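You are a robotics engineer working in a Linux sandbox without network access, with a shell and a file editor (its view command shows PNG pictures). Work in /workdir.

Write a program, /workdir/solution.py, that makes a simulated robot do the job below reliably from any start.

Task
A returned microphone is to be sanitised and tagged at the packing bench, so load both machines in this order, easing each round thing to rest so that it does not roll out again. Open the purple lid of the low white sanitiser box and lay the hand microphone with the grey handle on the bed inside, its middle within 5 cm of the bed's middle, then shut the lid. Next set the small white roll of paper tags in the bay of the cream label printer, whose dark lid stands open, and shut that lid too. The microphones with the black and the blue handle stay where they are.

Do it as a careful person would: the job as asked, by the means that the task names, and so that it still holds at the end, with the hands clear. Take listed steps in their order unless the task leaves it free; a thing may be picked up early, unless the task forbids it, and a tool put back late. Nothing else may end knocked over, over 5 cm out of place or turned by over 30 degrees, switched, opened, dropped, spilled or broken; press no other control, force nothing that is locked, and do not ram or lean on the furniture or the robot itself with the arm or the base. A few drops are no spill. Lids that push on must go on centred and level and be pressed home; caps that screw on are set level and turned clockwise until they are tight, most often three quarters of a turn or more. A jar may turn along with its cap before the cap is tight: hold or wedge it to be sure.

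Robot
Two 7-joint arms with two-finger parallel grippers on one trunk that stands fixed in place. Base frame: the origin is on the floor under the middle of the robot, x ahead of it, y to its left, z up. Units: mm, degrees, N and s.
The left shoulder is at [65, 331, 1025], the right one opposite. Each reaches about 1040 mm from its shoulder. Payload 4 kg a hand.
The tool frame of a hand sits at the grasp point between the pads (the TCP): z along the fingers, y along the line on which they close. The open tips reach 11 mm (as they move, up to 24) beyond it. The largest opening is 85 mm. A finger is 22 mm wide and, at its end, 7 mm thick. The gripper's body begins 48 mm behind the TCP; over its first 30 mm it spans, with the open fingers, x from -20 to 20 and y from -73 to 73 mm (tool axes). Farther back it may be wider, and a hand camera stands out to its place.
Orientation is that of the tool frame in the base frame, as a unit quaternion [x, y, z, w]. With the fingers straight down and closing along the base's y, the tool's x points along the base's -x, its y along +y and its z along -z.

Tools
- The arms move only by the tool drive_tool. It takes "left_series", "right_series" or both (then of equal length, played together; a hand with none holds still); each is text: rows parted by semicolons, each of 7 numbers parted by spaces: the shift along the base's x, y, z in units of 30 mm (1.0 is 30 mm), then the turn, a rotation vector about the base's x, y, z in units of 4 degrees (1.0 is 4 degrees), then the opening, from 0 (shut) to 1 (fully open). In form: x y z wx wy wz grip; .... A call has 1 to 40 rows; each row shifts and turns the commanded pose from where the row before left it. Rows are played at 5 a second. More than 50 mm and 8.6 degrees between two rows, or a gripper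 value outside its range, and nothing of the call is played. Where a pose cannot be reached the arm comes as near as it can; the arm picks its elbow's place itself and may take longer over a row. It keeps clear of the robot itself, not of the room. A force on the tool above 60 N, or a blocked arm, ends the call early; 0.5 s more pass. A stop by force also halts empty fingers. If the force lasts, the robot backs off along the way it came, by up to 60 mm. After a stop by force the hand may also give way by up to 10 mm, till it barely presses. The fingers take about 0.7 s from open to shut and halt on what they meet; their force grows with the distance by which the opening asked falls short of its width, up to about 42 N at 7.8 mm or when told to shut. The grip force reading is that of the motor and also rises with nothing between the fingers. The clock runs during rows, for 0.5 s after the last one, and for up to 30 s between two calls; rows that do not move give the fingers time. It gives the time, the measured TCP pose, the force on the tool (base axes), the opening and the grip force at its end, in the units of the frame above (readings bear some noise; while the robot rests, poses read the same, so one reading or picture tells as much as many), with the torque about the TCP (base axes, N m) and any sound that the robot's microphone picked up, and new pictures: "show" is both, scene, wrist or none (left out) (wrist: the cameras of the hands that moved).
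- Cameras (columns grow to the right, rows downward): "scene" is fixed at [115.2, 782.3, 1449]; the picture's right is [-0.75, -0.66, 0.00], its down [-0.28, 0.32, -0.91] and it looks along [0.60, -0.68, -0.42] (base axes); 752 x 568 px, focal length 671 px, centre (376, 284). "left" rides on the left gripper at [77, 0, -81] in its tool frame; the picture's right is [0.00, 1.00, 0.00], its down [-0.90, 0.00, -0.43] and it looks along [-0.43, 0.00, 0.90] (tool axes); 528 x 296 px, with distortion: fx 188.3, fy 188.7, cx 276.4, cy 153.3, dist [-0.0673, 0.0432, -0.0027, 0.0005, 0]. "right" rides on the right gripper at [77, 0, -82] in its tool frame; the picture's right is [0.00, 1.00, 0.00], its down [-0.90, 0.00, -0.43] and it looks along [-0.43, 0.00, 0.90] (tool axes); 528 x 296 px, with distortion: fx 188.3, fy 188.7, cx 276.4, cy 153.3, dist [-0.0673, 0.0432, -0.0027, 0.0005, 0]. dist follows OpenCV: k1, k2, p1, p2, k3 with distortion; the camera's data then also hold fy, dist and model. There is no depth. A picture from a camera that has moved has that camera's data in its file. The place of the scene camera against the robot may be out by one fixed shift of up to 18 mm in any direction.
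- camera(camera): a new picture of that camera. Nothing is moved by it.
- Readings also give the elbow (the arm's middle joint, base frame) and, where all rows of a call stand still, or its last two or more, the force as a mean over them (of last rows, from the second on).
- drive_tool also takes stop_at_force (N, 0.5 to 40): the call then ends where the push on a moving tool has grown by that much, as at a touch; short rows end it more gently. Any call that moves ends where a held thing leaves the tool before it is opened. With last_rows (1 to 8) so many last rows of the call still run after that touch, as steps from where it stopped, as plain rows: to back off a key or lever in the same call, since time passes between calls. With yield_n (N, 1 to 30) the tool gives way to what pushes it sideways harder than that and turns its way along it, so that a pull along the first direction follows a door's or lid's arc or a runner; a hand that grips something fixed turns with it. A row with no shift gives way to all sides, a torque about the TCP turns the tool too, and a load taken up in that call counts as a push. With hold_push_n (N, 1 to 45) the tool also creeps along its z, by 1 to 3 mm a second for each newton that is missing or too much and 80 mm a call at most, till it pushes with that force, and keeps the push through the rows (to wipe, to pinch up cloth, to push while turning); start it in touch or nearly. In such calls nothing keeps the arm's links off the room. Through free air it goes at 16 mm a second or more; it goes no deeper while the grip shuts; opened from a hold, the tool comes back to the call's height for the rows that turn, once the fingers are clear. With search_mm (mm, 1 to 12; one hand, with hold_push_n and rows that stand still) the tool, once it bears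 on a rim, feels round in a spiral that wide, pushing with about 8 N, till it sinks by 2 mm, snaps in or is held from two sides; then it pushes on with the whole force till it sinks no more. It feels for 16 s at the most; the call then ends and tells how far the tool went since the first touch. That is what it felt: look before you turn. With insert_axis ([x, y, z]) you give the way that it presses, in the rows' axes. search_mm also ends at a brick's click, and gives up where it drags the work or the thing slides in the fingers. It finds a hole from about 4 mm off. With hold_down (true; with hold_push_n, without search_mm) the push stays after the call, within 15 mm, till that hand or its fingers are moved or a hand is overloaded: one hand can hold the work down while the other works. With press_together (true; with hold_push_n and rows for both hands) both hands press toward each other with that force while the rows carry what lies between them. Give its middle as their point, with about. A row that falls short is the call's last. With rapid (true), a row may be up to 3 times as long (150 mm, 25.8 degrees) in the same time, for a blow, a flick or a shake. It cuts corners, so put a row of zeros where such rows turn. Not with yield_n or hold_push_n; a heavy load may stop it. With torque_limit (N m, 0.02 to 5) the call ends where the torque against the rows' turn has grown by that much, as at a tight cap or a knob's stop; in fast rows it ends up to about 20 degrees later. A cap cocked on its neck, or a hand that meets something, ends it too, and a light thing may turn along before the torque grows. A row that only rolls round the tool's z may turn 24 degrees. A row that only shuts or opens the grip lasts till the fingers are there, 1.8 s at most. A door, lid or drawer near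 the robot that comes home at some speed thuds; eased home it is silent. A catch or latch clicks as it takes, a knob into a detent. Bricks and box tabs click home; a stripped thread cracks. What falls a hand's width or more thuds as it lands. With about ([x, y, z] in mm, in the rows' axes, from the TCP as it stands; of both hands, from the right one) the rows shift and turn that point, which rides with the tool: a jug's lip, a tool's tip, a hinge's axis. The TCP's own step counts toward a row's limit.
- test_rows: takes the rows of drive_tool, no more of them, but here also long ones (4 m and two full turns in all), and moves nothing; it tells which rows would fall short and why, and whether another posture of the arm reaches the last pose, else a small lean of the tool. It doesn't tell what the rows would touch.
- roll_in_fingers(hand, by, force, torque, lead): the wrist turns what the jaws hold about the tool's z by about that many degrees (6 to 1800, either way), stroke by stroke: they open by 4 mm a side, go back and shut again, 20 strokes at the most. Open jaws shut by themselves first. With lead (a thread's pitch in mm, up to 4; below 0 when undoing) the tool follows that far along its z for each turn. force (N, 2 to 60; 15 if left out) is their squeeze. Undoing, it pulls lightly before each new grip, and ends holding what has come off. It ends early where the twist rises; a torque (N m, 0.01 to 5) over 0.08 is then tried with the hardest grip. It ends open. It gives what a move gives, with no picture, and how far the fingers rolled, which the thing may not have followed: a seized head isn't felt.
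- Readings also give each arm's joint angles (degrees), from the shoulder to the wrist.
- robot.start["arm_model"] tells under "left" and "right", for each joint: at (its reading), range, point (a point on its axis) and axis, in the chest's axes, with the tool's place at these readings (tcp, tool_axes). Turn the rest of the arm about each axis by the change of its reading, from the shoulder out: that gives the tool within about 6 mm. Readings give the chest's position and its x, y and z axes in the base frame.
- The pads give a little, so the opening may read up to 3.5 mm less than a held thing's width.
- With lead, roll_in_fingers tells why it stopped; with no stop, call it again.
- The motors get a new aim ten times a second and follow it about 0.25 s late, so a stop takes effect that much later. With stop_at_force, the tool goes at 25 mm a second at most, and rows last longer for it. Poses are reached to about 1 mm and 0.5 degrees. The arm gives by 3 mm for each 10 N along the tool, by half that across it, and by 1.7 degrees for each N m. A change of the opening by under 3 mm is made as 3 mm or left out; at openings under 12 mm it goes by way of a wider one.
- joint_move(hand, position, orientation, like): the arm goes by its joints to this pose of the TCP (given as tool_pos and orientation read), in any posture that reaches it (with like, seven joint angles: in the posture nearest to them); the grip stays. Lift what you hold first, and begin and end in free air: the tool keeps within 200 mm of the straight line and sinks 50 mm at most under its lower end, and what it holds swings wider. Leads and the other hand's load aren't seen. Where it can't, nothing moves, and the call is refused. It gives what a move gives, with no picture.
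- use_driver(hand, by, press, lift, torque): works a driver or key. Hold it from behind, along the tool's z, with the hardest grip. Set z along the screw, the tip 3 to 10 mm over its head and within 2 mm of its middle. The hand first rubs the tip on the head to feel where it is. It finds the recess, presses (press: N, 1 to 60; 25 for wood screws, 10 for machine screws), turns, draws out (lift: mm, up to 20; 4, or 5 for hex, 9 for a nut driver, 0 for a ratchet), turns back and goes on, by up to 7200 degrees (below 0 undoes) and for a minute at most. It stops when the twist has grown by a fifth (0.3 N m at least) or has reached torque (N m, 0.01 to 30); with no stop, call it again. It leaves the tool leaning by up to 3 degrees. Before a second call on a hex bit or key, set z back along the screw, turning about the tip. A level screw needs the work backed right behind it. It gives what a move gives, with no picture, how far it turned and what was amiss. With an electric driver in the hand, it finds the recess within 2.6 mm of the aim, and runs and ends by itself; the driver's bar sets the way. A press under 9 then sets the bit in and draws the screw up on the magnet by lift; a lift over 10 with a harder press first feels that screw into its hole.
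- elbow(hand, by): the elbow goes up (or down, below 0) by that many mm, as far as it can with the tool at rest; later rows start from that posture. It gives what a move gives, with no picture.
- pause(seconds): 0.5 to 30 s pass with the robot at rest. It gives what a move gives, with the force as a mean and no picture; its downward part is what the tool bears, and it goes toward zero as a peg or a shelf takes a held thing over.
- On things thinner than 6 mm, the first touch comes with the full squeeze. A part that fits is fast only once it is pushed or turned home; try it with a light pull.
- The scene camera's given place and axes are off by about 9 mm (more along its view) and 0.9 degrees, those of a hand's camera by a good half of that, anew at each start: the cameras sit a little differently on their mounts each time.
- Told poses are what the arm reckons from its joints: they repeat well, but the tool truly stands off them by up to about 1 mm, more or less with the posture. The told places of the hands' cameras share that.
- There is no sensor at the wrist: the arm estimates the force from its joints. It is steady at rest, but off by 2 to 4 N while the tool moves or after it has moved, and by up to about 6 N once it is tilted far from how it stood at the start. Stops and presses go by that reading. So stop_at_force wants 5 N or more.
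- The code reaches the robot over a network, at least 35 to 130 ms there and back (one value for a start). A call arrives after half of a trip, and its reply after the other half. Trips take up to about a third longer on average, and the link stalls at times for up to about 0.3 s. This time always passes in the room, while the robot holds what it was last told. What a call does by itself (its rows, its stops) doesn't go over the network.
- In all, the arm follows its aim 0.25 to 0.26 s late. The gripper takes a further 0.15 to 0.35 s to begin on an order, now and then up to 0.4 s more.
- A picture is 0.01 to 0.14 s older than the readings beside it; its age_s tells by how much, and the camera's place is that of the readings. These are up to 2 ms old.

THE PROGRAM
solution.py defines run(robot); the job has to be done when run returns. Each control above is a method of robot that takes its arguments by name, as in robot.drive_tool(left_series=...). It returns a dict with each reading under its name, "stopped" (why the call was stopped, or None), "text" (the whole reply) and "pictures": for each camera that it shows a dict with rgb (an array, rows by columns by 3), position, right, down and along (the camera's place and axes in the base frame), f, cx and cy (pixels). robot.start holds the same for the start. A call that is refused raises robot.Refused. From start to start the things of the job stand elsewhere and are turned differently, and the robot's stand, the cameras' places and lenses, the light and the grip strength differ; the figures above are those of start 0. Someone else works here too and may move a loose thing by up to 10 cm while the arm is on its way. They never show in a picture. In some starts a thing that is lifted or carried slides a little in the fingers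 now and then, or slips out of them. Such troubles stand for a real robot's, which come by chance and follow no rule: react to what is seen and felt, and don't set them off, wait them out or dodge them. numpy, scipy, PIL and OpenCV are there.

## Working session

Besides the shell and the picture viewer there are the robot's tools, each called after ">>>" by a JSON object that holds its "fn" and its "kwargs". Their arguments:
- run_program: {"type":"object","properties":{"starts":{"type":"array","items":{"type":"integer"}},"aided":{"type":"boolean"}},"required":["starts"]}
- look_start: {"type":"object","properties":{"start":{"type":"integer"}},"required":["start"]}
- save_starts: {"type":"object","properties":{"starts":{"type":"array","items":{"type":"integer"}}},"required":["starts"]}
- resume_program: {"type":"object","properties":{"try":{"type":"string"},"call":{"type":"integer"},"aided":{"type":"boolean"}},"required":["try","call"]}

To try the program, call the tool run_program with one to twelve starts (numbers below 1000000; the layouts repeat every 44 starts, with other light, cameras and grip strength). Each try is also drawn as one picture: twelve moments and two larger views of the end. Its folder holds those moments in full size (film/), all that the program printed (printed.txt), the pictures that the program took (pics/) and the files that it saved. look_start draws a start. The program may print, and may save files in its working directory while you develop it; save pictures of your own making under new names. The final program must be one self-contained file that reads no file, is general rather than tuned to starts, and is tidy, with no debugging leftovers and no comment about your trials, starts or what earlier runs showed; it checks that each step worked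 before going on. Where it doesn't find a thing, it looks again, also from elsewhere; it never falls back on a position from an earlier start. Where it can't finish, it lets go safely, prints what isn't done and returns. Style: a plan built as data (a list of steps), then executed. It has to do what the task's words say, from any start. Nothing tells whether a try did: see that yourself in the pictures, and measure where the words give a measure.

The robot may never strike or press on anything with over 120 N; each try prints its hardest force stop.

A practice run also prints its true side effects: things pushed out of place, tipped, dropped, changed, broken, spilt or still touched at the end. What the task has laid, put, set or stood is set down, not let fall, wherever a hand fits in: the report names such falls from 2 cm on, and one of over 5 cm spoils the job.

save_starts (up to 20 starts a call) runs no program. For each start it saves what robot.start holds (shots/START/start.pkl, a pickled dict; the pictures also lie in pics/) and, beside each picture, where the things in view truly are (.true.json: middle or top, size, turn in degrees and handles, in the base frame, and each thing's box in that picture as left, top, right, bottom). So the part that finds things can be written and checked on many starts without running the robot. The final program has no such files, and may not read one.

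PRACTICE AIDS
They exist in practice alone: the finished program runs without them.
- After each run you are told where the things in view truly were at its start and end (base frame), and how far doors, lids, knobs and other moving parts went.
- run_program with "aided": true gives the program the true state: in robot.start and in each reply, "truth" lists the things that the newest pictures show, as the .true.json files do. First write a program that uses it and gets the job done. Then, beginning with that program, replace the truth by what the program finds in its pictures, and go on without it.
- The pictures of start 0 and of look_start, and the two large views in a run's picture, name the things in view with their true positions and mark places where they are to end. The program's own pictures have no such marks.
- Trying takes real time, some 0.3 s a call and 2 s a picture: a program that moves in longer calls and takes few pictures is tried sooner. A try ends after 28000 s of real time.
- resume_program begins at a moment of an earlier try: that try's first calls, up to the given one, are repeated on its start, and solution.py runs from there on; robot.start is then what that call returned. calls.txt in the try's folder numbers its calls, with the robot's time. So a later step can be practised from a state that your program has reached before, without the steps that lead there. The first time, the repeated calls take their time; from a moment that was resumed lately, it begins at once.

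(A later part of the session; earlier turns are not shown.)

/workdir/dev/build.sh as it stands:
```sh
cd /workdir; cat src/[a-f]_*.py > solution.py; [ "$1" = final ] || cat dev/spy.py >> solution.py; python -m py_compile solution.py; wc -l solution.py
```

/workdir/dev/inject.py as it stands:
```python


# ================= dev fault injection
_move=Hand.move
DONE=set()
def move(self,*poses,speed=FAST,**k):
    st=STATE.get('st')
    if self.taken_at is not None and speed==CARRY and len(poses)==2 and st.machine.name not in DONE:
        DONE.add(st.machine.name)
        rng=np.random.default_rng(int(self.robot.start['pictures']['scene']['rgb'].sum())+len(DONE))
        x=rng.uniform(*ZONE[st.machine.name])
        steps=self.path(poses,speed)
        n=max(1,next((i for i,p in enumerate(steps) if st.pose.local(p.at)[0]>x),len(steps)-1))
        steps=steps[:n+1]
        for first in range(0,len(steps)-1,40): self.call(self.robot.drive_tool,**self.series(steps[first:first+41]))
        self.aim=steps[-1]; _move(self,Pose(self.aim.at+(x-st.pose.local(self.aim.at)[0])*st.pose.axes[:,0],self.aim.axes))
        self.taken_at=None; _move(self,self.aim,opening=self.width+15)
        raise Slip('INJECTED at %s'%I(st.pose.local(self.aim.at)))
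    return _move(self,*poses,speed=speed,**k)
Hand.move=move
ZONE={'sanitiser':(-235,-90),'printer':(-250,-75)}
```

>>> {"fn": "run_program", "kwargs": {"starts": [96,100,105,108,113,122], "aided": true}}

```text
start 96: the program ran to its end; ended at 467 s after 240 calls; force stops 0; side effects: none; picture: runs/026_start96/film.png
truly, at the start (base frame, mm): microphone sanitiser lid middle [367.0, 876.0, 966.0], turned to -0.0 degrees (shut 0.0, open 100.0); hand microphone middle [162.0, 729.0, 902.0], turned -45.0 degrees; tag roll middle [532.0, 234.0, 895.0], turned -159.0 degrees; label printer roll bay top [764.0, 509.0, 942.0], turned -45.0 degrees; label printer lid middle [825.0, 570.0, 992.0], turned to 100.0 degrees (shut 0.0, open 100.0); field recorder  switch middle [360.0, 516.0, 919.0], turned to -7.0 degrees (shut -7.0, open 7.0); field recorder record key middle [410.0, 474.0, 917.0], slid to -0.0 (shut 0.0, open 3.0); battery pack middle [325.0, 382.0, 890.0], turned -35.0 degrees; battery pack middle [247.0, 460.0, 890.0], turned -45.0 degrees; field recorder battery lid middle [465.0, 568.0, 936.0], turned to -0.0 degrees (shut 0.0, open 100.0); field recorder middle [449.0, 550.0, 904.0], turned -41.0 degrees; uncrimped badge middle [587.0, 134.0, 883.0], turned -45.0 degrees; uncrimped badge middle [636.0, 85.0, 883.0], turned -45.0 degrees; label printer power switch middle [640.0, 463.0, 944.0], turned to -7.0 degrees (shut -7.0, open 7.0); microphone sanitiser start key middle [336.0, 746.0, 922.0], slid to -0.0 (shut 0.0, open 3.0); uncrimped badge middle [686.0, 35.0, 883.0], turned -45.0 degrees
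truly, at the end (base frame, mm): microphone sanitiser lid middle [367.0, 876.0, 966.0], turned to -0.0 degrees (shut 0.0, open 100.0); hand microphone middle [162.0, 729.0, 902.0], turned -45.0 degrees; label printer roll bay top [764.0, 509.0, 942.0], turned -45.0 degrees; label printer lid middle [761.0, 507.0, 971.0], turned to -0.0 degrees (shut 0.0, open 100.0); battery pack middle [325.0, 382.0, 890.0], turned -35.0 degrees; field recorder record key middle [410.0, 474.0, 917.0], slid to -0.0 (shut 0.0, open 3.0); uncrimped badge middle [587.0, 134.0, 883.0], turned -45.0 degrees; field recorder  switch middle [360.0, 516.0, 919.0], turned to -7.0 degrees (shut -7.0, open 7.0); label printer power switch middle [640.0, 463.0, 944.0], turned to -7.0 degrees (shut -7.0, open 7.0); label printer print key middle [686.0, 403.0, 942.0], slid to -0.0 (shut 0.0, open 3.0); battery pack middle [247.0, 460.0, 890.0], turned -45.0 degrees; field recorder battery lid middle [465.0, 568.0, 936.0], turned to -0.0 degrees (shut 0.0, open 100.0); uncrimped badge middle [636.0, 85.0, 883.0], turned -45.0 degrees; field recorder middle [449.0, 550.0, 904.0], turned -41.0 degrees; badge press lever middle [833.0, 239.0, 1120.0], turned to -42.0 degrees (shut -42.0, open 0.0)
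truly, parts that move: microphone sanitiser lid turns from 0 (shut) to 100 (open) degrees: -0 at the start, -0 to -0 on the way, -0 at the end; label printer lid turns from 0 (shut) to 100 (open) degrees: 100 at the start, -0 to 100 on the way, -0 at the end; field recorder  switch turns from -7 (shut) to 7 (open) degrees: -7 at the start, -7 to -7 on the way, -7 at the end; field recorder record key slides from 0 (shut) to 3 (open) mm: -0 at the start, -0 to -0 on the way, -0 at the end; field recorder battery lid turns from 0 (shut) to 100 (open) degrees: -0 at the start, -0 to -0 on the way, -0 at the end; label printer power switch turns from -7 (shut) to 7 (open) degrees: -7 at the start, -7 to -7 on the way, -7 at the end; microphone sanitiser start key slides from 0 (shut) to 3 (open) mm: -0 at the start, -0 to -0 on the way, -0 at the end; label printer print key slides from 0 (shut) to 3 (open) mm: -0 at the start, -0 to -0 on the way, -0 at the end
Could not set the tag roll in the bay: the tag roll is no longer where it was seen.
Could not set the tag roll in the bay: INJECTED at -294 29.
Could not set the tag roll in the bay: INJECTED at -257 -30.
Could not set the tag roll in the bay: INJECTED at -282 42.
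Both machines are loaded and shut.

start 100: the program ran to its end; ended at 554 s after 279 calls; force stops 0; side effects: none; picture: runs/026_start100/film.png
truly, at the start (base frame, mm): microphone sanitiser lid middle [879.0, 460.0, 966.0], turned to -0.0 degrees (shut 0.0, open 100.0); hand microphone middle [630.0, 501.0, 902.0], turned -90.0 degrees; tag roll middle [523.0, -110.0, 895.0], turned -14.0 degrees; label printer roll bay top [900.0, -80.0, 942.0], turned -90.0 degrees; label printer lid middle [986.0, -80.0, 992.0], turned to 100.0 degrees (shut 0.0, open 100.0); uncrimped badge middle [510.0, -220.0, 883.0], turned -90.0 degrees; battery pack middle [500.0, 140.0, 890.0], turned -80.0 degrees; battery pack middle [500.0, 250.0, 890.0], turned -90.0 degrees; uncrimped badge middle [510.0, -290.0, 883.0], turned -90.0 degrees; field recorder record key middle [626.0, 145.0, 917.0], slid to -0.0 (shut 0.0, open 3.0); field recorder  switch middle [619.0, 210.0, 919.0], turned to -7.0 degrees (shut -7.0, open 7.0); uncrimped badge middle [510.0, -360.0, 883.0], turned -90.0 degrees; hand microphone middle [490.0, 481.0, 902.0], turned -80.0 degrees
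truly, at the end (base frame, mm): microphone sanitiser lid middle [879.0, 460.0, 966.0], turned to -0.0 degrees (shut 0.0, open 100.0); hand microphone middle [630.0, 501.0, 902.0], turned -90.0 degrees; tag roll middle [899.0, -80.0, 957.0], turned 41.0 degrees; label printer roll bay top [900.0, -80.0, 942.0], turned -90.0 degrees; label printer lid middle [897.0, -80.0, 971.0], turned to -0.0 degrees (shut 0.0, open 100.0); battery pack middle [500.0, 250.0, 890.0], turned -90.0 degrees; uncrimped badge middle [510.0, -220.0, 883.0], turned -90.0 degrees; uncrimped badge middle [510.0, -290.0, 883.0], turned -90.0 degrees; battery pack middle [500.0, 140.0, 890.0], turned -80.0 degrees; field recorder  switch middle [619.0, 210.0, 919.0], turned to -7.0 degrees (shut -7.0, open 7.0); uncrimped badge middle [510.0, -360.0, 883.0], turned -90.0 degrees; badge press lever middle [758.0, -320.0, 1120.0], turned to -42.0 degrees (shut -42.0, open 0.0); field recorder record key middle [626.0, 145.0, 917.0], slid to -0.0 (shut 0.0, open 3.0); hand microphone middle [490.0, 481.0, 902.0], turned -80.0 degrees; hand microphone middle [560.0, 491.0, 902.0], turned -85.0 degrees; field recorder middle [707.0, 171.0, 904.0], turned -86.0 degrees
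truly, parts that move: microphone sanitiser lid turns from 0 (shut) to 100 (open) degrees: -0 at the start, -0 to -0 on the way, -0 at the end; label printer lid turns from 0 (shut) to 100 (open) degrees: 100 at the start, -0 to 100 on the way, -0 at the end; field recorder record key slides from 0 (shut) to 3 (open) mm: -0 at the start, -0 to -0 on the way, -0 at the end; field recorder  switch turns from -7 (shut) to 7 (open) degrees: -7 at the start, -7 to -7 on the way, -7 at the end; field recorder battery lid turns from 0 (shut) to 100 (open) degrees: -0 at the start, -0 to -0 on the way, -0 at the end; badge press lever turns from -42 (shut) to 0 (open) degrees: -42 at the start, -42 to -42 on the way, -42 at the end; label printer print key slides from 0 (shut) to 3 (open) mm: -0 at the start, -0 to -0 on the way, -0 at the end; label printer power switch turns from -7 (shut) to 7 (open) degrees: -7 at the start, -7 to -7 on the way, -7 at the end
Could not set the tag roll in the bay: INJECTED at -297 -26.
Could not set the tag roll in the bay: INJECTED at -268 37.
Could not set the tag roll in the bay: INJECTED at -267 -33.
Both machines are loaded and shut.

start 105: the program ran to its end; ended at 382 s after 182 calls; force stops 0; side effects: none; picture: runs/026_start105/film.png
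truly, at the start (base frame, mm): microphone sanitiser lid middle [876.0, -366.0, 966.0], turned to -0.0 degrees (shut 0.0, open 100.0); hand microphone middle [669.0, -259.0, 902.0], turned -161.0 degrees; tag roll middle [288.0, -469.0, 895.0], turned -18.0 degrees; label printer roll bay top [509.0, -763.0, 942.0], turned -135.0 degrees; label printer lid middle [570.0, -824.0, 992.0], turned to 100.0 degrees (shut 0.0, open 100.0); field recorder record key middle [475.0, -410.0, 917.0], slid to -0.0 (shut 0.0, open 3.0); label printer power switch middle [463.0, -640.0, 944.0], turned to -7.0 degrees (shut -7.0, open 7.0); field recorder battery lid middle [569.0, -465.0, 936.0], turned to -0.0 degrees (shut 0.0, open 100.0); field recorder  switch middle [516.0, -360.0, 919.0], turned to -7.0 degrees (shut -7.0, open 7.0); battery pack middle [382.0, -325.0, 890.0], turned -125.0 degrees; label printer print key middle [403.0, -686.0, 942.0], slid to -0.0 (shut 0.0, open 3.0); field recorder middle [550.0, -449.0, 904.0], turned -131.0 degrees; battery pack middle [460.0, -247.0, 890.0], turned -135.0 degrees; label printer middle [446.0, -700.0, 914.0], turned -135.0 degrees; badge press lever middle [239.0, -833.0, 1120.0], turned to -42.0 degrees (shut -42.0, open 0.0); uncrimped badge middle [135.0, -587.0, 883.0], turned -135.0 degrees
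truly, at the end (base frame, mm): microphone sanitiser lid middle [876.0, -366.0, 966.0], turned to -0.0 degrees (shut 0.0, open 100.0); hand microphone middle [669.0, -259.0, 902.0], turned -161.0 degrees; microphone sanitiser bed top [877.0, -367.0, 920.0], turned -135.0 degrees; label printer roll bay top [509.0, -763.0, 942.0], turned -135.0 degrees; label printer lid middle [507.0, -761.0, 971.0], turned to -0.0 degrees (shut 0.0, open 100.0); battery pack middle [460.0, -247.0, 890.0], turned -135.0 degrees; field recorder  switch middle [516.0, -360.0, 919.0], turned to -7.0 degrees (shut -7.0, open 7.0); battery pack middle [382.0, -325.0, 890.0], turned -125.0 degrees; field recorder record key middle [475.0, -410.0, 917.0], slid to -0.0 (shut 0.0, open 3.0); field recorder battery lid middle [569.0, -465.0, 936.0], turned to -0.0 degrees (shut 0.0, open 100.0); field recorder middle [550.0, -449.0, 904.0], turned -131.0 degrees; hand microphone middle [616.0, -77.0, 902.0], turned -125.0 degrees; hand microphone middle [673.0, -119.0, 902.0], turned -130.0 degrees; microphone sanitiser start key middle [746.0, -336.0, 922.0], slid to -0.0 (shut 0.0, open 3.0)
truly, parts that move: microphone sanitiser lid turns from 0 (shut) to 100 (open) degrees: -0 at the start, -0 to -0 on the way, -0 at the end; label printer lid turns from 0 (shut) to 100 (open) degrees: 100 at the start, -0 to 100 on the way, -0 at the end; field recorder record key slides from 0 (shut) to 3 (open) mm: -0 at the start, -0 to -0 on the way, -0 at the end; label printer power switch turns from -7 (shut) to 7 (open) degrees: -7 at the start, -7 to -7 on the way, -7 at the end; field recorder battery lid turns from 0 (shut) to 100 (open) degrees: -0 at the start, -0 to -0 on the way, -0 at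 the end; field recorder  switch turns from -7 (shut) to 7 (open) degrees: -7 at the start, -7 to -7 on the way, -7 at the end; label printer print key slides from 0 (shut) to 3 (open) mm: -0 at the start, -0 to -0 on the way, -0 at the end; badge press lever turns from -42 (shut) to 0 (open) degrees: -42 at the start, -42 to -42 on the way, -42 at the end
Could not set the tag roll in the bay: INJECTED at -304 -26.
Could not set the tag roll in the bay: INJECTED at -259 -48.
Could not set the tag roll in the bay: INJECTED at -257 46.
Both machines are loaded and shut.

start 108: the program ran to its end; ended at 733 s after 343 calls; force stops 0; side effects: none; picture: runs/026_start108/film.png
truly, at the start (base frame, mm): microphone sanitiser lid middle [876.0, -366.0, 966.0], turned to -0.0 degrees (shut 0.0, open 100.0); hand microphone middle [740.0, -177.0, 902.0], turned 50.0 degrees; tag roll middle [307.0, -437.0, 895.0], turned 70.0 degrees; label printer roll bay top [509.0, -763.0, 942.0], turned -135.0 degrees; label printer lid middle [570.0, -824.0, 992.0], turned to 100.0 degrees (shut 0.0, open 100.0); field recorder record key middle [475.0, -410.0, 917.0], slid to -0.0 (shut 0.0, open 3.0); battery pack middle [382.0, -325.0, 890.0], turned -125.0 degrees; hand microphone middle [616.0, -77.0, 902.0], turned -125.0 degrees; field recorder  switch middle [516.0, -360.0, 919.0], turned to -7.0 degrees (shut -7.0, open 7.0); label printer power switch middle [463.0, -640.0, 944.0], turned to -7.0 degrees (shut -7.0, open 7.0); field recorder battery lid middle [569.0, -465.0, 936.0], turned to -0.0 degrees (shut 0.0, open 100.0); label printer print key middle [403.0, -686.0, 942.0], slid to -0.0 (shut 0.0, open 3.0); field recorder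 middle [550.0, -449.0, 904.0], turned -131.0 degrees; hand microphone middle [673.0, -119.0, 902.0], turned -130.0 degrees; battery pack middle [460.0, -247.0, 890.0], turned -135.0 degrees; uncrimped badge middle [135.0, -587.0, 883.0], turned -135.0 degrees
truly, at the end (base frame, mm): microphone sanitiser lid middle [876.0, -366.0, 966.0], turned to -0.0 degrees (shut 0.0, open 100.0); hand microphone middle [740.0, -177.0, 902.0], turned 50.0 degrees; microphone sanitiser bed top [877.0, -367.0, 920.0], turned -135.0 degrees; label printer roll bay top [509.0, -765.0, 942.0], turned -136.0 degrees; label printer lid middle [507.0, -763.0, 971.0], turned to -0.0 degrees (shut 0.0, open 100.0); battery pack middle [460.0, -247.0, 890.0], turned -135.0 degrees; field recorder  switch middle [516.0, -360.0, 919.0], turned to -7.0 degrees (shut -7.0, open 7.0); battery pack middle [382.0, -325.0, 890.0], turned -125.0 degrees; field recorder record key middle [475.0, -410.0, 917.0], slid to -0.0 (shut 0.0, open 3.0); field recorder battery lid middle [569.0, -465.0, 936.0], turned to -0.0 degrees (shut 0.0, open 100.0); field recorder middle [550.0, -449.0, 904.0], turned -131.0 degrees; hand microphone middle [616.0, -77.0, 902.0], turned -125.0 degrees; hand microphone middle [673.0, -119.0, 902.0], turned -130.0 degrees; microphone sanitiser start key middle [746.0, -336.0, 922.0], slid to -0.0 (shut 0.0, open 3.0)
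truly, parts that move: microphone sanitiser lid turns from 0 (shut) to 100 (open) degrees: -0 at the start, -0 to -0 on the way, -0 at the end; label printer lid turns from 0 (shut) to 100 (open) degrees: 100 at the start, -0 to 100 on the way, -0 at the end; field recorder record key slides from 0 (shut) to 3 (open) mm: -0 at the start, -0 to -0 on the way, -0 at the end; field recorder  switch turns from -7 (shut) to 7 (open) degrees: -7 at the start, -7 to -7 on the way, -7 at the end; label printer power switch turns from -7 (shut) to 7 (open) degrees: -7 at the start, -7 to -7 on the way, -7 at the end; field recorder battery lid turns from 0 (shut) to 100 (open) degrees: -0 at the start, -0 to -0 on the way, -0 at the end; label printer print key slides from 0 (shut) to 3 (open) mm: -0 at the start, -0 to -0 on the way, -0 at the end; badge press lever turns from -42 (shut) to 0 (open) degrees: -42 at the start, -42 to -42 on the way, -42 at the end
Could not set the tag roll in the bay: the tag roll is no longer where it was seen.
Could not set the tag roll in the bay: INJECTED at -271 -36.
Could not set the tag roll in the bay: INJECTED at -257 42.
Could not set the tag roll in the bay: INJECTED at -263 -29.
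Both machines are loaded and shut.

start 113: the program ran to its end; ended at 493 s after 245 calls; force stops 0; side effects: none; picture: runs/026_start113/film.png
truly, at the start (base frame, mm): microphone sanitiser lid middle [911.0, -331.0, 966.0], turned to -0.0 degrees (shut 0.0, open 100.0); hand microphone middle [720.0, -209.0, 902.0], turned 26.0 degrees; tag roll middle [293.0, -557.0, 895.0], turned 178.0 degrees; label printer roll bay top [544.0, -728.0, 942.0], turned -135.0 degrees; label printer lid middle [605.0, -789.0, 992.0], turned to 100.0 degrees (shut 0.0, open 100.0); battery pack middle [417.0, -290.0, 890.0], turned -125.0 degrees; hand microphone middle [651.0, -42.0, 902.0], turned -125.0 degrees; field recorder record key middle [510.0, -375.0, 917.0], slid to -0.0 (shut 0.0, open 3.0); battery pack middle [495.0, -212.0, 890.0], turned -135.0 degrees; field recorder  switch middle [551.0, -324.0, 919.0], turned to -7.0 degrees (shut -7.0, open 7.0); hand microphone middle [708.0, -84.0, 902.0], turned -130.0 degrees; field recorder battery lid middle [604.0, -430.0, 936.0], turned to -0.0 degrees (shut 0.0, open 100.0); field recorder middle [585.0, -414.0, 904.0], turned -131.0 degrees; uncrimped badge middle [170.0, -552.0, 883.0], turned -135.0 degrees; label printer power switch middle [498.0, -605.0, 944.0], turned to -7.0 degrees (shut -7.0, open 7.0); label printer print key middle [438.0, -651.0, 942.0], slid to -0.0 (shut 0.0, open 3.0)
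truly, at the end (base frame, mm): microphone sanitiser lid middle [911.0, -331.0, 966.0], turned to -0.0 degrees (shut 0.0, open 100.0); hand microphone middle [720.0, -209.0, 902.0], turned 26.0 degrees; microphone sanitiser bed top [912.0, -332.0, 920.0], turned -135.0 degrees; label printer roll bay top [545.0, -729.0, 942.0], turned -135.0 degrees; label printer lid middle [542.0, -726.0, 971.0], turned to -0.0 degrees (shut 0.0, open 100.0); battery pack middle [417.0, -290.0, 890.0], turned -125.0 degrees; field recorder  switch middle [551.0, -324.0, 919.0], turned to -7.0 degrees (shut -7.0, open 7.0); battery pack middle [495.0, -212.0, 890.0], turned -135.0 degrees; field recorder record key middle [510.0, -375.0, 917.0], slid to -0.0 (shut 0.0, open 3.0); field recorder battery lid middle [604.0, -430.0, 936.0], turned to -0.0 degrees (shut 0.0, open 100.0); field recorder middle [585.0, -414.0, 904.0], turned -131.0 degrees; hand microphone middle [651.0, -42.0, 902.0], turned -125.0 degrees; hand microphone middle [708.0, -84.0, 902.0], turned -130.0 degrees; label printer power switch middle [498.0, -605.0, 944.0], turned to -7.0 degrees (shut -7.0, open 7.0)
truly, parts that move: microphone sanitiser lid turns from 0 (shut) to 100 (open) degrees: -0 at the start, -0 to -0 on the way, -0 at the end; label printer lid turns from 0 (shut) to 100 (open) degrees: 100 at the start, -0 to 100 on the way, -0 at the end; field recorder record key slides from 0 (shut) to 3 (open) mm: -0 at the start, -0 to -0 on the way, -0 at the end; field recorder  switch turns from -7 (shut) to 7 (open) degrees: -7 at the start, -7 to -7 on the way, -7 at the end; field recorder battery lid turns from 0 (shut) to 100 (open) degrees: -0 at the start, -0 to -0 on the way, -0 at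 the end; label printer power switch turns from -7 (shut) to 7 (open) degrees: -7 at the start, -7 to -7 on the way, -7 at the end; label printer print key slides from 0 (shut) to 3 (open) mm: -0 at the start, -0 to -0 on the way, -0 at the end; badge press lever turns from -42 (shut) to 0 (open) degrees: -42 at the start, -42 to -42 on the way, -42 at the end
Could not set the tag roll in the bay: INJECTED at -275 -45.
Could not set the tag roll in the bay: the tag roll is no longer where it was seen.
Could not set the tag roll in the bay: INJECTED at -259 39.
Could not set the tag roll in the bay: INJECTED at -296 -22.
Both machines are loaded and shut.

start 122: the program ran to its end; ended at 346 s after 184 calls; force stops 0; side effects: none; picture: runs/026_start122/film.png
truly, at the start (base frame, mm): microphone sanitiser lid middle [911.0, -331.0, 966.0], turned to -0.0 degrees (shut 0.0, open 100.0); hand microphone middle [639.0, -213.0, 902.0], turned 128.0 degrees; tag roll middle [270.0, -472.0, 895.0], turned -29.0 degrees; label printer roll bay top [545.0, -728.0, 942.0], turned -135.0 degrees; label printer lid middle [606.0, -789.0, 992.0], turned to 100.0 degrees (shut 0.0, open 100.0); battery pack middle [495.0, -212.0, 890.0], turned -135.0 degrees; battery pack middle [417.0, -290.0, 890.0], turned -125.0 degrees; hand microphone middle [651.0, -41.0, 902.0], turned -125.0 degrees; field recorder record key middle [510.0, -375.0, 917.0], slid to -0.0 (shut 0.0, open 3.0); field recorder  switch middle [551.0, -324.0, 919.0], turned to -7.0 degrees (shut -7.0, open 7.0); uncrimped badge middle [170.0, -551.0, 883.0], turned -135.0 degrees; hand microphone middle [708.0, -84.0, 902.0], turned -130.0 degrees; label printer power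 switch middle [499.0, -604.0, 944.0], turned to -7.0 degrees (shut -7.0, open 7.0); label printer print key middle [439.0, -650.0, 942.0], slid to -0.0 (shut 0.0, open 3.0); field recorder battery lid middle [604.0, -430.0, 936.0], turned to -0.0 degrees (shut 0.0, open 100.0); field recorder middle [586.0, -414.0, 904.0], turned -131.0 degrees
truly, at the end (base frame, mm): microphone sanitiser lid middle [911.0, -331.0, 966.0], turned to -0.0 degrees (shut 0.0, open 100.0); hand microphone middle [639.0, -213.0, 902.0], turned 128.0 degrees; microphone sanitiser bed top [912.0, -332.0, 920.0], turned -135.0 degrees; label printer roll bay top [545.0, -728.0, 942.0], turned -135.0 degrees; label printer lid middle [543.0, -726.0, 971.0], turned to -0.0 degrees (shut 0.0, open 100.0); battery pack middle [417.0, -290.0, 890.0], turned -125.0 degrees; field recorder  switch middle [551.0, -324.0, 919.0], turned to -7.0 degrees (shut -7.0, open 7.0); battery pack middle [495.0, -212.0, 890.0], turned -135.0 degrees; field recorder record key middle [510.0, -375.0, 917.0], slid to -0.0 (shut 0.0, open 3.0); field recorder battery lid middle [604.0, -430.0, 936.0], turned to -0.0 degrees (shut 0.0, open 100.0); field recorder middle [586.0, -414.0, 904.0], turned -131.0 degrees; hand microphone middle [651.0, -41.0, 902.0], turned -125.0 degrees; hand microphone middle [708.0, -84.0, 902.0], turned -130.0 degrees; label printer power switch middle [499.0, -605.0, 944.0], turned to -7.0 degrees (shut -7.0, open 7.0)
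truly, parts that move: microphone sanitiser lid turns from 0 (shut) to 100 (open) degrees: -0 at the start, -0 to -0 on the way, -0 at the end; label printer lid turns from 0 (shut) to 100 (open) degrees: 100 at the start, -0 to 100 on the way, -0 at the end; field recorder record key slides from 0 (shut) to 3 (open) mm: -0 at the start, -0 to -0 on the way, -0 at the end; field recorder  switch turns from -7 (shut) to 7 (open) degrees: -7 at the start, -7 to -7 on the way, -7 at the end; label printer power switch turns from -7 (shut) to 7 (open) degrees: -7 at the start, -7 to -7 on the way, -7 at the end; label printer print key slides from 0 (shut) to 3 (open) mm: -0 at the start, -0 to -0 on the way, -0 at the end; field recorder battery lid turns from 0 (shut) to 100 (open) degrees: -0 at the start, -0 to -0 on the way, -0 at the end; badge press lever turns from -42 (shut) to 0 (open) degrees: -42 at the start, -42 to -42 on the way, -42 at the end
Could not set the tag roll in the bay: INJECTED at -280 48.
Could not set the tag roll in the bay: INJECTED at -308 -29.
Could not set the tag roll in the bay: INJECTED at -264 37.
Both machines are loaded and shut.
```

```bash
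cd /workdir; for r in runs/026*; do echo $r; grep -h "INJECTED" -A60 $r/log.txt | grep "grip hold" | awk '{printf "[%s %s,%s,%s c%s] ", $7,$9,$10,$11,$18}'; echo; grep -h "sight at" $r/log.txt | tail -1 | cut -c1-100; done; sh dev/build.sh; cat dev/inject.py >> solution.py
```

```text
runs/026_start100
[61.5 -339,-27,31 c0.4] [61.5 -267,124,15 c2.0] [61.5 -276,-121,15 c2.6] 
   sight at 898.1 -80.2 957.0 yaw -0 tilt 0 ERR -0.9 -0.2 0.0 yaw 0 true tilt 0 T0 cpu 1.2 | 0.90(89
runs/026_start105
[61.5 -336,-51,31 c0.6] [61.5 -265,-50,34 c8.5] [61.5 -276,63,25 c2.2] 
   sight at 506.5 -760.5 957.0 yaw -45 tilt 0 ERR -2.2 0.0 0.0 yaw 0 true tilt 0 T0 cpu 1.0 | 0.82(5
runs/026_start108
[61.5 -280,-73,31 c1.7] [30.0 -261,76,31 c0.3] [61.5 -271,-31,41 c9.1] 
   sight at 501.6 -765.3 957.0 yaw -47 tilt 0 ERR -2.7 -4.8 0.0 yaw 0 true tilt 0 T0 cpu 0.9 | 0.74(
runs/026_start113
[61.5 -275,-60,28 c2.9] [61.5 -364,-80,15 c3.9] [61.5 -263,127,15 c2.1] [61.5 -334,-23,31 c0.1] 
   sight at 544.2 -725.1 957.0 yaw -44 tilt 0 ERR -2.6 1.6 0.0 yaw 0 true tilt 0 T0 cpu 1.2 | 0.89(5
runs/026_start122
[61.5 -282,67,15 c3.7] [61.5 -315,-29,28 c6.5] [61.5 -274,127,15 c2.1] 
   sight at 543.0 -726.4 957.0 yaw -45 tilt 0 ERR -1.1 -0.3 0.0 yaw 0 true tilt 0 T0 cpu 1.1 | 0.83(
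runs/026_start96
[61.5 -334,34,31 c0.8] [61.5 -259,-27,41 c3.8] [61.5 -286,84,31 c1.0] 
   sight at 761.4 508.0 957.0 yaw 46 tilt 0 ERR -3.2 2.0 0.0 yaw 0 true tilt 0 T0 cpu 2.6 | 0.77(761
1167 solution.py
```

>>> {"fn": "run_program", "kwargs": {"starts": [90,95,101,117,124,137], "aided": true}}

```text
start 90: the program ran to its end; ended at 357 s after 191 calls; force stops 0; side effects: none; picture: runs/027_start90/film.png
truly, at the start (base frame, mm): microphone sanitiser lid middle [879.0, 410.0, 966.0], turned to -0.0 degrees (shut 0.0, open 100.0); hand microphone middle [676.0, 392.0, 902.0], turned -94.0 degrees; tag roll middle [615.0, -39.0, 895.0], turned -178.0 degrees; label printer roll bay top [900.0, -130.0, 942.0], turned -90.0 degrees; label printer lid middle [986.0, -130.0, 992.0], turned to 100.0 degrees (shut 0.0, open 100.0); battery pack middle [500.0, 90.0, 890.0], turned -80.0 degrees; uncrimped badge middle [510.0, -270.0, 883.0], turned -90.0 degrees; battery pack middle [500.0, 200.0, 890.0], turned -90.0 degrees; field recorder record key middle [626.0, 95.0, 917.0], slid to -0.0 (shut 0.0, open 3.0); uncrimped badge middle [510.0, -340.0, 883.0], turned -90.0 degrees; hand microphone middle [490.0, 431.0, 902.0], turned -80.0 degrees; field recorder  switch middle [619.0, 160.0, 919.0], turned to -7.0 degrees (shut -7.0, open 7.0)
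truly, at the end (base frame, mm): microphone sanitiser lid middle [879.0, 410.0, 966.0], turned to -0.0 degrees (shut 0.0, open 100.0); tag roll middle [900.0, -130.0, 957.0], turned 104.0 degrees; label printer roll bay top [900.0, -130.0, 942.0], turned -90.0 degrees; label printer lid middle [897.0, -130.0, 971.0], turned to -0.0 degrees (shut 0.0, open 100.0); battery pack middle [500.0, 200.0, 890.0], turned -90.0 degrees; uncrimped badge middle [510.0, -270.0, 883.0], turned -90.0 degrees; uncrimped badge middle [510.0, -340.0, 883.0], turned -90.0 degrees; hand microphone middle [490.0, 431.0, 902.0], turned -80.0 degrees; field recorder  switch middle [619.0, 160.0, 919.0], turned to -7.0 degrees (shut -7.0, open 7.0); battery pack middle [500.0, 90.0, 890.0], turned -80.0 degrees; uncrimped badge middle [510.0, -410.0, 883.0], turned -90.0 degrees; badge press lever middle [758.0, -370.0, 1120.0], turned to -42.0 degrees (shut -42.0, open 0.0); hand microphone middle [560.0, 441.0, 902.0], turned -85.0 degrees; field recorder record key middle [626.0, 95.0, 917.0], slid to -0.0 (shut 0.0, open 3.0); field recorder middle [707.0, 121.0, 904.0], turned -86.0 degrees; field recorder battery lid middle [731.0, 123.0, 936.0], turned to -0.0 degrees (shut 0.0, open 100.0)
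truly, parts that move: microphone sanitiser lid turns from 0 (shut) to 100 (open) degrees: -0 at the start, -0 to 97 on the way, -0 at the end; label printer lid turns from 0 (shut) to 100 (open) degrees: 100 at the start, -0 to 100 on the way, -0 at the end; field recorder record key slides from 0 (shut) to 3 (open) mm: -0 at the start, -0 to -0 on the way, -0 at the end; field recorder  switch turns from -7 (shut) to 7 (open) degrees: -7 at the start, -7 to -7 on the way, -7 at the end; field recorder battery lid turns from 0 (shut) to 100 (open) degrees: -0 at the start, -0 to -0 on the way, -0 at the end; badge press lever turns from -42 (shut) to 0 (open) degrees: -42 at the start, -42 to -42 on the way, -42 at the end; microphone sanitiser start key slides from 0 (shut) to 3 (open) mm: -0 at the start, -0 to -0 on the way, -0 at the end; microphone sanitiser power switch turns from -7 (shut) to 7 (open) degrees: -7 at the start, -7 to -7 on the way, -7 at the end
Could not lay the grey microphone on the bed: INJECTED at -116 -15 106.
Could not set the tag roll in the bay: INJECTED at -249 47 125.
Could not set the tag roll in the bay: the right hand fell 55 mm and 15 degrees short.
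Could not set the tag roll in the bay: the tag roll is no longer where it was seen.
Both machines are loaded and shut.

start 95: the program ran to its end; ended at 385 s after 200 calls; force stops 0; side effects: none; picture: runs/027_start95/film.png
truly, at the start (base frame, mm): microphone sanitiser lid middle [879.0, 410.0, 966.0], turned to -0.0 degrees (shut 0.0, open 100.0); hand microphone middle [630.0, 451.0, 902.0], turned -90.0 degrees; tag roll middle [524.0, -42.0, 895.0], turned -124.0 degrees; label printer roll bay top [900.0, -130.0, 942.0], turned -90.0 degrees; label printer lid middle [986.0, -130.0, 992.0], turned to 100.0 degrees (shut 0.0, open 100.0); battery pack middle [500.0, 200.0, 890.0], turned -90.0 degrees; hand microphone middle [490.0, 431.0, 902.0], turned -80.0 degrees; battery pack middle [500.0, 90.0, 890.0], turned -80.0 degrees; hand microphone middle [560.0, 441.0, 902.0], turned -85.0 degrees; field recorder  switch middle [619.0, 160.0, 919.0], turned to -7.0 degrees (shut -7.0, open 7.0); uncrimped badge middle [510.0, -270.0, 883.0], turned -90.0 degrees; field recorder record key middle [626.0, 95.0, 917.0], slid to -0.0 (shut 0.0, open 3.0); uncrimped badge middle [510.0, -340.0, 883.0], turned -90.0 degrees; field recorder middle [707.0, 121.0, 904.0], turned -86.0 degrees
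truly, at the end (base frame, mm): microphone sanitiser lid middle [879.0, 410.0, 966.0], turned to -0.0 degrees (shut 0.0, open 100.0); tag roll middle [899.0, -130.0, 957.0], turned -97.0 degrees; label printer roll bay top [900.0, -130.0, 942.0], turned -90.0 degrees; label printer lid middle [897.0, -130.0, 971.0], turned to -0.0 degrees (shut 0.0, open 100.0); battery pack middle [500.0, 200.0, 890.0], turned -90.0 degrees; uncrimped badge middle [510.0, -270.0, 883.0], turned -90.0 degrees; uncrimped badge middle [510.0, -340.0, 883.0], turned -90.0 degrees; hand microphone middle [490.0, 431.0, 902.0], turned -80.0 degrees; field recorder  switch middle [619.0, 160.0, 919.0], turned to -7.0 degrees (shut -7.0, open 7.0); battery pack middle [500.0, 90.0, 890.0], turned -80.0 degrees; uncrimped badge middle [510.0, -410.0, 883.0], turned -90.0 degrees; badge press lever middle [758.0, -370.0, 1120.0], turned to -42.0 degrees (shut -42.0, open 0.0); hand microphone middle [560.0, 441.0, 902.0], turned -85.0 degrees; field recorder record key middle [626.0, 95.0, 917.0], slid to -0.0 (shut 0.0, open 3.0); field recorder middle [707.0, 121.0, 904.0], turned -86.0 degrees; field recorder battery lid middle [731.0, 123.0, 936.0], turned to -0.0 degrees (shut 0.0, open 100.0)
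truly, parts that move: microphone sanitiser lid turns from 0 (shut) to 100 (open) degrees: -0 at the start, -0 to 98.3 on the way, -0 at the end; label printer lid turns from 0 (shut) to 100 (open) degrees: 100 at the start, -0 to 100 on the way, -0 at the end; field recorder  switch turns from -7 (shut) to 7 (open) degrees: -7 at the start, -7 to -7 on the way, -7 at the end; field recorder record key slides from 0 (shut) to 3 (open) mm: -0 at the start, -0 to -0 on the way, -0 at the end; field recorder battery lid turns from 0 (shut) to 100 (open) degrees: -0 at the start, -0 to -0 on the way, -0 at the end; badge press lever turns from -42 (shut) to 0 (open) degrees: -42 at the start, -42 to -42 on the way, -42 at the end; microphone sanitiser start key slides from 0 (shut) to 3 (open) mm: -0 at the start, -0 to -0 on the way, -0 at the end; microphone sanitiser power switch turns from -7 (shut) to 7 (open) degrees: -7 at the start, -7 to -7 on the way, -7 at the end
Could not lay the grey microphone on the bed: INJECTED at -222 7 107.
Could not set the tag roll in the bay: the tag roll is no longer where it was seen.
Could not set the tag roll in the bay: INJECTED at -124 -1 125.
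Both machines are loaded and shut.

start 101: the program ran to its end; ended at 364 s after 176 calls; force stops 0; side effects: none; picture: runs/027_start101/film.png
truly, at the start (base frame, mm): microphone sanitiser lid middle [879.0, 460.0, 966.0], turned to -0.0 degrees (shut 0.0, open 100.0); hand microphone middle [630.0, 501.0, 902.0], turned -90.0 degrees; tag roll middle [548.0, -114.0, 895.0], turned 33.0 degrees; label printer roll bay top [900.0, -80.0, 942.0], turned -90.0 degrees; label printer lid middle [986.0, -80.0, 992.0], turned to 100.0 degrees (shut 0.0, open 100.0); battery pack middle [500.0, 250.0, 890.0], turned -90.0 degrees; battery pack middle [500.0, 140.0, 890.0], turned -80.0 degrees; uncrimped badge middle [510.0, -220.0, 883.0], turned -90.0 degrees; hand microphone middle [490.0, 481.0, 902.0], turned -80.0 degrees; field recorder  switch middle [619.0, 210.0, 919.0], turned to -7.0 degrees (shut -7.0, open 7.0); uncrimped badge middle [510.0, -290.0, 883.0], turned -90.0 degrees; field recorder record key middle [626.0, 145.0, 917.0], slid to -0.0 (shut 0.0, open 3.0); hand microphone middle [560.0, 491.0, 902.0], turned -85.0 degrees; uncrimped badge middle [510.0, -360.0, 883.0], turned -90.0 degrees; field recorder middle [707.0, 171.0, 904.0], turned -86.0 degrees; field recorder battery lid middle [731.0, 173.0, 936.0], turned to -0.0 degrees (shut 0.0, open 100.0)
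truly, at the end (base frame, mm): microphone sanitiser lid middle [879.0, 460.0, 966.0], turned to -0.0 degrees (shut 0.0, open 100.0); tag roll middle [899.0, -79.0, 957.0], turned -3.0 degrees; label printer roll bay top [900.0, -80.0, 942.0], turned -90.0 degrees; label printer lid middle [897.0, -80.0, 971.0], turned to -0.0 degrees (shut 0.0, open 100.0); battery pack middle [500.0, 250.0, 890.0], turned -90.0 degrees; uncrimped badge middle [510.0, -220.0, 883.0], turned -90.0 degrees; uncrimped badge middle [510.0, -290.0, 883.0], turned -90.0 degrees; battery pack middle [500.0, 140.0, 890.0], turned -80.0 degrees; field recorder  switch middle [619.0, 210.0, 919.0], turned to -7.0 degrees (shut -7.0, open 7.0); uncrimped badge middle [510.0, -360.0, 883.0], turned -90.0 degrees; badge press lever middle [758.0, -320.0, 1120.0], turned to -42.0 degrees (shut -42.0, open 0.0); field recorder record key middle [626.0, 145.0, 917.0], slid to -0.0 (shut 0.0, open 3.0); hand microphone middle [490.0, 481.0, 902.0], turned -80.0 degrees; hand microphone middle [558.0, 491.0, 902.0], turned -87.0 degrees; field recorder middle [707.0, 171.0, 904.0], turned -86.0 degrees; field recorder battery lid middle [731.0, 173.0, 936.0], turned to -0.0 degrees (shut 0.0, open 100.0)
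truly, parts that move: microphone sanitiser lid turns from 0 (shut) to 100 (open) degrees: -0 at the start, -0 to 96.9 on the way, -0 at the end; label printer lid turns from 0 (shut) to 100 (open) degrees: 100 at the start, -0 to 100 on the way, -0 at the end; field recorder  switch turns from -7 (shut) to 7 (open) degrees: -7 at the start, -7 to -7 on the way, -7 at the end; field recorder record key slides from 0 (shut) to 3 (open) mm: -0 at the start, -0 to -0 on the way, -0 at the end; field recorder battery lid turns from 0 (shut) to 100 (open) degrees: -0 at the start, -0 to -0 on the way, -0 at the end; badge press lever turns from -42 (shut) to 0 (open) degrees: -42 at the start, -42 to -42 on the way, -42 at the end; microphone sanitiser start key slides from 0 (shut) to 3 (open) mm: -0 at the start, -0 to -0 on the way, -0 at the end; microphone sanitiser power switch turns from -7 (shut) to 7 (open) degrees: -7 at the start, -7 to -7 on the way, -7 at the end
Could not lay the grey microphone on the bed: INJECTED at -229 6 109.
Could not set the tag roll in the bay: it slipped out of the right hand.
Both machines are loaded and shut.

start 117: the program ran to its end; ended at 409 s after 205 calls; force stops 0; side effects: stage mic tipped; stage mic was pushed out of place; hand microphone was let fall 4 cm into its place; picture: runs/027_start117/film.png
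truly, at the start (base frame, mm): microphone sanitiser lid middle [876.0, -366.0, 966.0], turned to -0.0 degrees (shut 0.0, open 100.0); hand microphone middle [761.0, -186.0, 902.0], turned -128.0 degrees; tag roll middle [287.0, -568.0, 895.0], turned 28.0 degrees; label printer roll bay top [509.0, -763.0, 942.0], turned -135.0 degrees; label printer lid middle [570.0, -824.0, 992.0], turned to 100.0 degrees (shut 0.0, open 100.0); field recorder record key middle [475.0, -410.0, 917.0], slid to -0.0 (shut 0.0, open 3.0); battery pack middle [382.0, -325.0, 890.0], turned -125.0 degrees; field recorder  switch middle [516.0, -360.0, 919.0], turned to -7.0 degrees (shut -7.0, open 7.0); field recorder battery lid middle [569.0, -465.0, 936.0], turned to -0.0 degrees (shut 0.0, open 100.0); field recorder middle [550.0, -449.0, 904.0], turned -131.0 degrees; battery pack middle [460.0, -247.0, 890.0], turned -135.0 degrees; label printer power switch middle [463.0, -640.0, 944.0], turned to -7.0 degrees (shut -7.0, open 7.0); hand microphone middle [616.0, -77.0, 902.0], turned -125.0 degrees; label printer print key middle [403.0, -686.0, 942.0], slid to -0.0 (shut 0.0, open 3.0); hand microphone middle [673.0, -119.0, 902.0], turned -130.0 degrees; uncrimped badge middle [135.0, -587.0, 883.0], turned -135.0 degrees
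truly, at the end (base frame, mm): microphone sanitiser lid middle [876.0, -366.0, 966.0], turned to -0.0 degrees (shut 0.0, open 100.0); label printer roll bay top [509.0, -764.0, 942.0], turned -135.0 degrees; label printer lid middle [507.0, -762.0, 971.0], turned to -0.0 degrees (shut 0.0, open 100.0); battery pack middle [460.0, -247.0, 890.0], turned -135.0 degrees; field recorder  switch middle [516.0, -360.0, 919.0], turned to -7.0 degrees (shut -7.0, open 7.0); battery pack middle [382.0, -325.0, 890.0], turned -125.0 degrees; field recorder record key middle [475.0, -410.0, 917.0], slid to -0.0 (shut 0.0, open 3.0); field recorder battery lid middle [569.0, -465.0, 936.0], turned to -0.0 degrees (shut 0.0, open 100.0); field recorder middle [550.0, -449.0, 904.0], turned -131.0 degrees; hand microphone middle [616.0, -77.0, 902.0], turned -125.0 degrees; hand microphone middle [699.0, -133.0, 898.0], turned -158.0 degrees; microphone sanitiser start key middle [746.0, -336.0, 922.0], slid to -0.0 (shut 0.0, open 3.0)
truly, parts that move: microphone sanitiser lid turns from 0 (shut) to 100 (open) degrees: -0 at the start, -0 to 95.8 on the way, -0 at the end; label printer lid turns from 0 (shut) to 100 (open) degrees: 100 at the start, -0 to 100 on the way, -0 at the end; field recorder record key slides from 0 (shut) to 3 (open) mm: -0 at the start, -0 to -0 on the way, -0 at the end; field recorder  switch turns from -7 (shut) to 7 (open) degrees: -7 at the start, -7 to -7 on the way, -7 at the end; field recorder battery lid turns from 0 (shut) to 100 (open) degrees: -0 at the start, -0 to -0 on the way, -0 at the end; label printer power switch turns from -7 (shut) to 7 (open) degrees: -7 at the start, -7 to -7 on the way, -7 at the end; label printer print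 key slides from 0 (shut) to 3 (open) mm: -0 at the start, -0 to -0 on the way, -0 at the end; badge press lever turns from -42 (shut) to 0 (open) degrees: -42 at the start, -42 to -42 on the way, -42 at the end
Could not lay the grey microphone on the bed: the grey microphone is no longer where it was seen.
Could not lay the grey microphone on the bed: it slipped out of the right hand.
Could not lay the grey microphone on the bed: INJECTED at -101 -15 107.
Could not set the tag roll in the bay: INJECTED at -179 -4 125.
Both machines are loaded and shut.

start 124: the program ran to its end; ended at 620 s after 310 calls; force stops 0; side effects: none; picture: runs/027_start124/film.png
truly, at the start (base frame, mm): microphone sanitiser lid middle [911.0, -331.0, 966.0], turned to -0.0 degrees (shut 0.0, open 100.0); hand microphone middle [749.0, -150.0, 902.0], turned -133.0 degrees; tag roll middle [381.0, -433.0, 895.0], turned 74.0 degrees; label printer roll bay top [544.0, -728.0, 942.0], turned -135.0 degrees; label printer lid middle [605.0, -789.0, 992.0], turned to 100.0 degrees (shut 0.0, open 100.0); hand microphone middle [651.0, -42.0, 902.0], turned -125.0 degrees; battery pack middle [495.0, -212.0, 890.0], turned -135.0 degrees; battery pack middle [417.0, -290.0, 890.0], turned -125.0 degrees; hand microphone middle [708.0, -84.0, 902.0], turned -130.0 degrees; field recorder record key middle [510.0, -375.0, 917.0], slid to -0.0 (shut 0.0, open 3.0); field recorder  switch middle [551.0, -324.0, 919.0], turned to -7.0 degrees (shut -7.0, open 7.0); field recorder battery lid middle [604.0, -430.0, 936.0], turned to -0.0 degrees (shut 0.0, open 100.0); field recorder middle [585.0, -414.0, 904.0], turned -131.0 degrees; label printer power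 switch middle [498.0, -605.0, 944.0], turned to -7.0 degrees (shut -7.0, open 7.0); uncrimped badge middle [170.0, -552.0, 883.0], turned -135.0 degrees; label printer print key middle [438.0, -651.0, 942.0], slid to -0.0 (shut 0.0, open 3.0)
truly, at the end (base frame, mm): microphone sanitiser lid middle [911.0, -332.0, 966.0], turned to -0.0 degrees (shut 0.0, open 100.0); microphone sanitiser bed top [912.0, -332.0, 920.0], turned -135.0 degrees; label printer roll bay top [545.0, -728.0, 942.0], turned -135.0 degrees; label printer lid middle [542.0, -726.0, 971.0], turned to -0.0 degrees (shut 0.0, open 100.0); battery pack middle [417.0, -290.0, 890.0], turned -125.0 degrees; field recorder  switch middle [551.0, -324.0, 919.0], turned to -7.0 degrees (shut -7.0, open 7.0); battery pack middle [495.0, -212.0, 890.0], turned -135.0 degrees; field recorder record key middle [510.0, -375.0, 917.0], slid to -0.0 (shut 0.0, open 3.0); field recorder battery lid middle [604.0, -430.0, 936.0], turned to -0.0 degrees (shut 0.0, open 100.0); field recorder middle [586.0, -414.0, 904.0], turned -131.0 degrees; hand microphone middle [651.0, -42.0, 902.0], turned -125.0 degrees; hand microphone middle [708.0, -84.0, 902.0], turned -130.0 degrees; label printer power switch middle [499.0, -605.0, 944.0], turned to -7.0 degrees (shut -7.0, open 7.0)
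truly, parts that move: microphone sanitiser lid turns from 0 (shut) to 100 (open) degrees: -0 at the start, -0 to 96.3 on the way, -0 at the end; label printer lid turns from 0 (shut) to 100 (open) degrees: 100 at the start, -0 to 100 on the way, -0 at the end; field recorder record key slides from 0 (shut) to 3 (open) mm: -0 at the start, -0 to -0 on the way, -0 at the end; field recorder  switch turns from -7 (shut) to 7 (open) degrees: -7 at the start, -7 to -7 on the way, -7 at the end; field recorder battery lid turns from 0 (shut) to 100 (open) degrees: -0 at the start, -0 to -0 on the way, -0 at the end; label printer power switch turns from -7 (shut) to 7 (open) degrees: -7 at the start, -7 to -7 on the way, -7 at the end; label printer print key slides from 0 (shut) to 3 (open) mm: -0 at the start, -0 to -0 on the way, -0 at the end; microphone sanitiser start key slides from 0 (shut) to 3 (open) mm: -0 at the start, -0 to -0 on the way, -0 at the end
Could not lay the grey microphone on the bed: INJECTED at -213 -4 107.
Could not lay the grey microphone on the bed: the grey microphone does not lie still.
Could not set the tag roll in the bay: INJECTED at -216 34 125.
Both machines are loaded and shut.

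start 137: the program ran to its end; ended at 649 s after 314 calls; force stops 0; side effects: none; picture: runs/027_start137/film.png
truly, at the start (base frame, mm): microphone sanitiser lid middle [367.0, 876.0, 966.0], turned to -0.0 degrees (shut 0.0, open 100.0); hand microphone middle [227.0, 686.0, 902.0], turned -44.0 degrees; tag roll middle [430.0, 346.0, 895.0], turned 34.0 degrees; label printer roll bay top [764.0, 509.0, 942.0], turned -45.0 degrees; label printer lid middle [825.0, 570.0, 992.0], turned to 100.0 degrees (shut 0.0, open 100.0); field recorder record key middle [410.0, 474.0, 917.0], slid to -0.0 (shut 0.0, open 3.0); field recorder  switch middle [360.0, 516.0, 919.0], turned to -7.0 degrees (shut -7.0, open 7.0); field recorder battery lid middle [465.0, 568.0, 936.0], turned to -0.0 degrees (shut 0.0, open 100.0); battery pack middle [325.0, 382.0, 890.0], turned -35.0 degrees; field recorder middle [449.0, 550.0, 904.0], turned -41.0 degrees; battery pack middle [247.0, 460.0, 890.0], turned -45.0 degrees; label printer power switch middle [640.0, 463.0, 944.0], turned to -7.0 degrees (shut -7.0, open 7.0); uncrimped badge middle [587.0, 134.0, 883.0], turned -45.0 degrees; label printer print key middle [686.0, 403.0, 942.0], slid to -0.0 (shut 0.0, open 3.0); microphone sanitiser start key middle [336.0, 746.0, 922.0], slid to -0.0 (shut 0.0, open 3.0); uncrimped badge middle [636.0, 85.0, 883.0], turned -45.0 degrees
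truly, at the end (base frame, mm): microphone sanitiser lid middle [367.0, 876.0, 966.0], turned to -0.0 degrees (shut 0.0, open 100.0); label printer roll bay top [764.0, 509.0, 942.0], turned -45.0 degrees; label printer lid middle [762.0, 507.0, 971.0], turned to -0.0 degrees (shut 0.0, open 100.0); battery pack middle [325.0, 382.0, 890.0], turned -35.0 degrees; field recorder record key middle [410.0, 475.0, 917.0], slid to -0.0 (shut 0.0, open 3.0); uncrimped badge middle [587.0, 134.0, 883.0], turned -45.0 degrees; field recorder  switch middle [359.0, 516.0, 919.0], turned to -7.0 degrees (shut -7.0, open 7.0); label printer power switch middle [640.0, 463.0, 944.0], turned to -7.0 degrees (shut -7.0, open 7.0); label printer print key middle [686.0, 403.0, 942.0], slid to -0.0 (shut 0.0, open 3.0); battery pack middle [247.0, 460.0, 890.0], turned -45.0 degrees; field recorder battery lid middle [465.0, 569.0, 936.0], turned to -0.0 degrees (shut 0.0, open 100.0); field recorder middle [449.0, 550.0, 904.0], turned -41.0 degrees; uncrimped badge middle [636.0, 85.0, 883.0], turned -45.0 degrees; badge press lever middle [833.0, 239.0, 1120.0], turned to -42.0 degrees (shut -42.0, open 0.0)
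truly, parts that move: microphone sanitiser lid turns from 0 (shut) to 100 (open) degrees: -0 at the start, -0 to 97.1 on the way, -0 at the end; label printer lid turns from 0 (shut) to 100 (open) degrees: 100 at the start, -0 to 100 on the way, -0 at the end; field recorder record key slides from 0 (shut) to 3 (open) mm: -0 at the start, -0 to -0 on the way, -0 at the end; field recorder  switch turns from -7 (shut) to 7 (open) degrees: -7 at the start, -7 to -7 on the way, -7 at the end; field recorder battery lid turns from 0 (shut) to 100 (open) degrees: -0 at the start, -0 to -0 on the way, -0 at the end; label printer power switch turns from -7 (shut) to 7 (open) degrees: -7 at the start, -7 to -7 on the way, -7 at the end; label printer print key slides from 0 (shut) to 3 (open) mm: -0 at the start, -0 to -0 on the way, -0 at the end; microphone sanitiser start key slides from 0 (shut) to 3 (open) mm: -0 at the start, -0 to 0.2 on the way, -0 at the end
Could not lay the grey microphone on the bed: INJECTED at -166 -23 103.
Could not lay the grey microphone on the bed: the grey microphone does not lie still.
Could not set the tag roll in the bay: INJECTED at -221 38 125.
Both machines are loaded and shut.
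```

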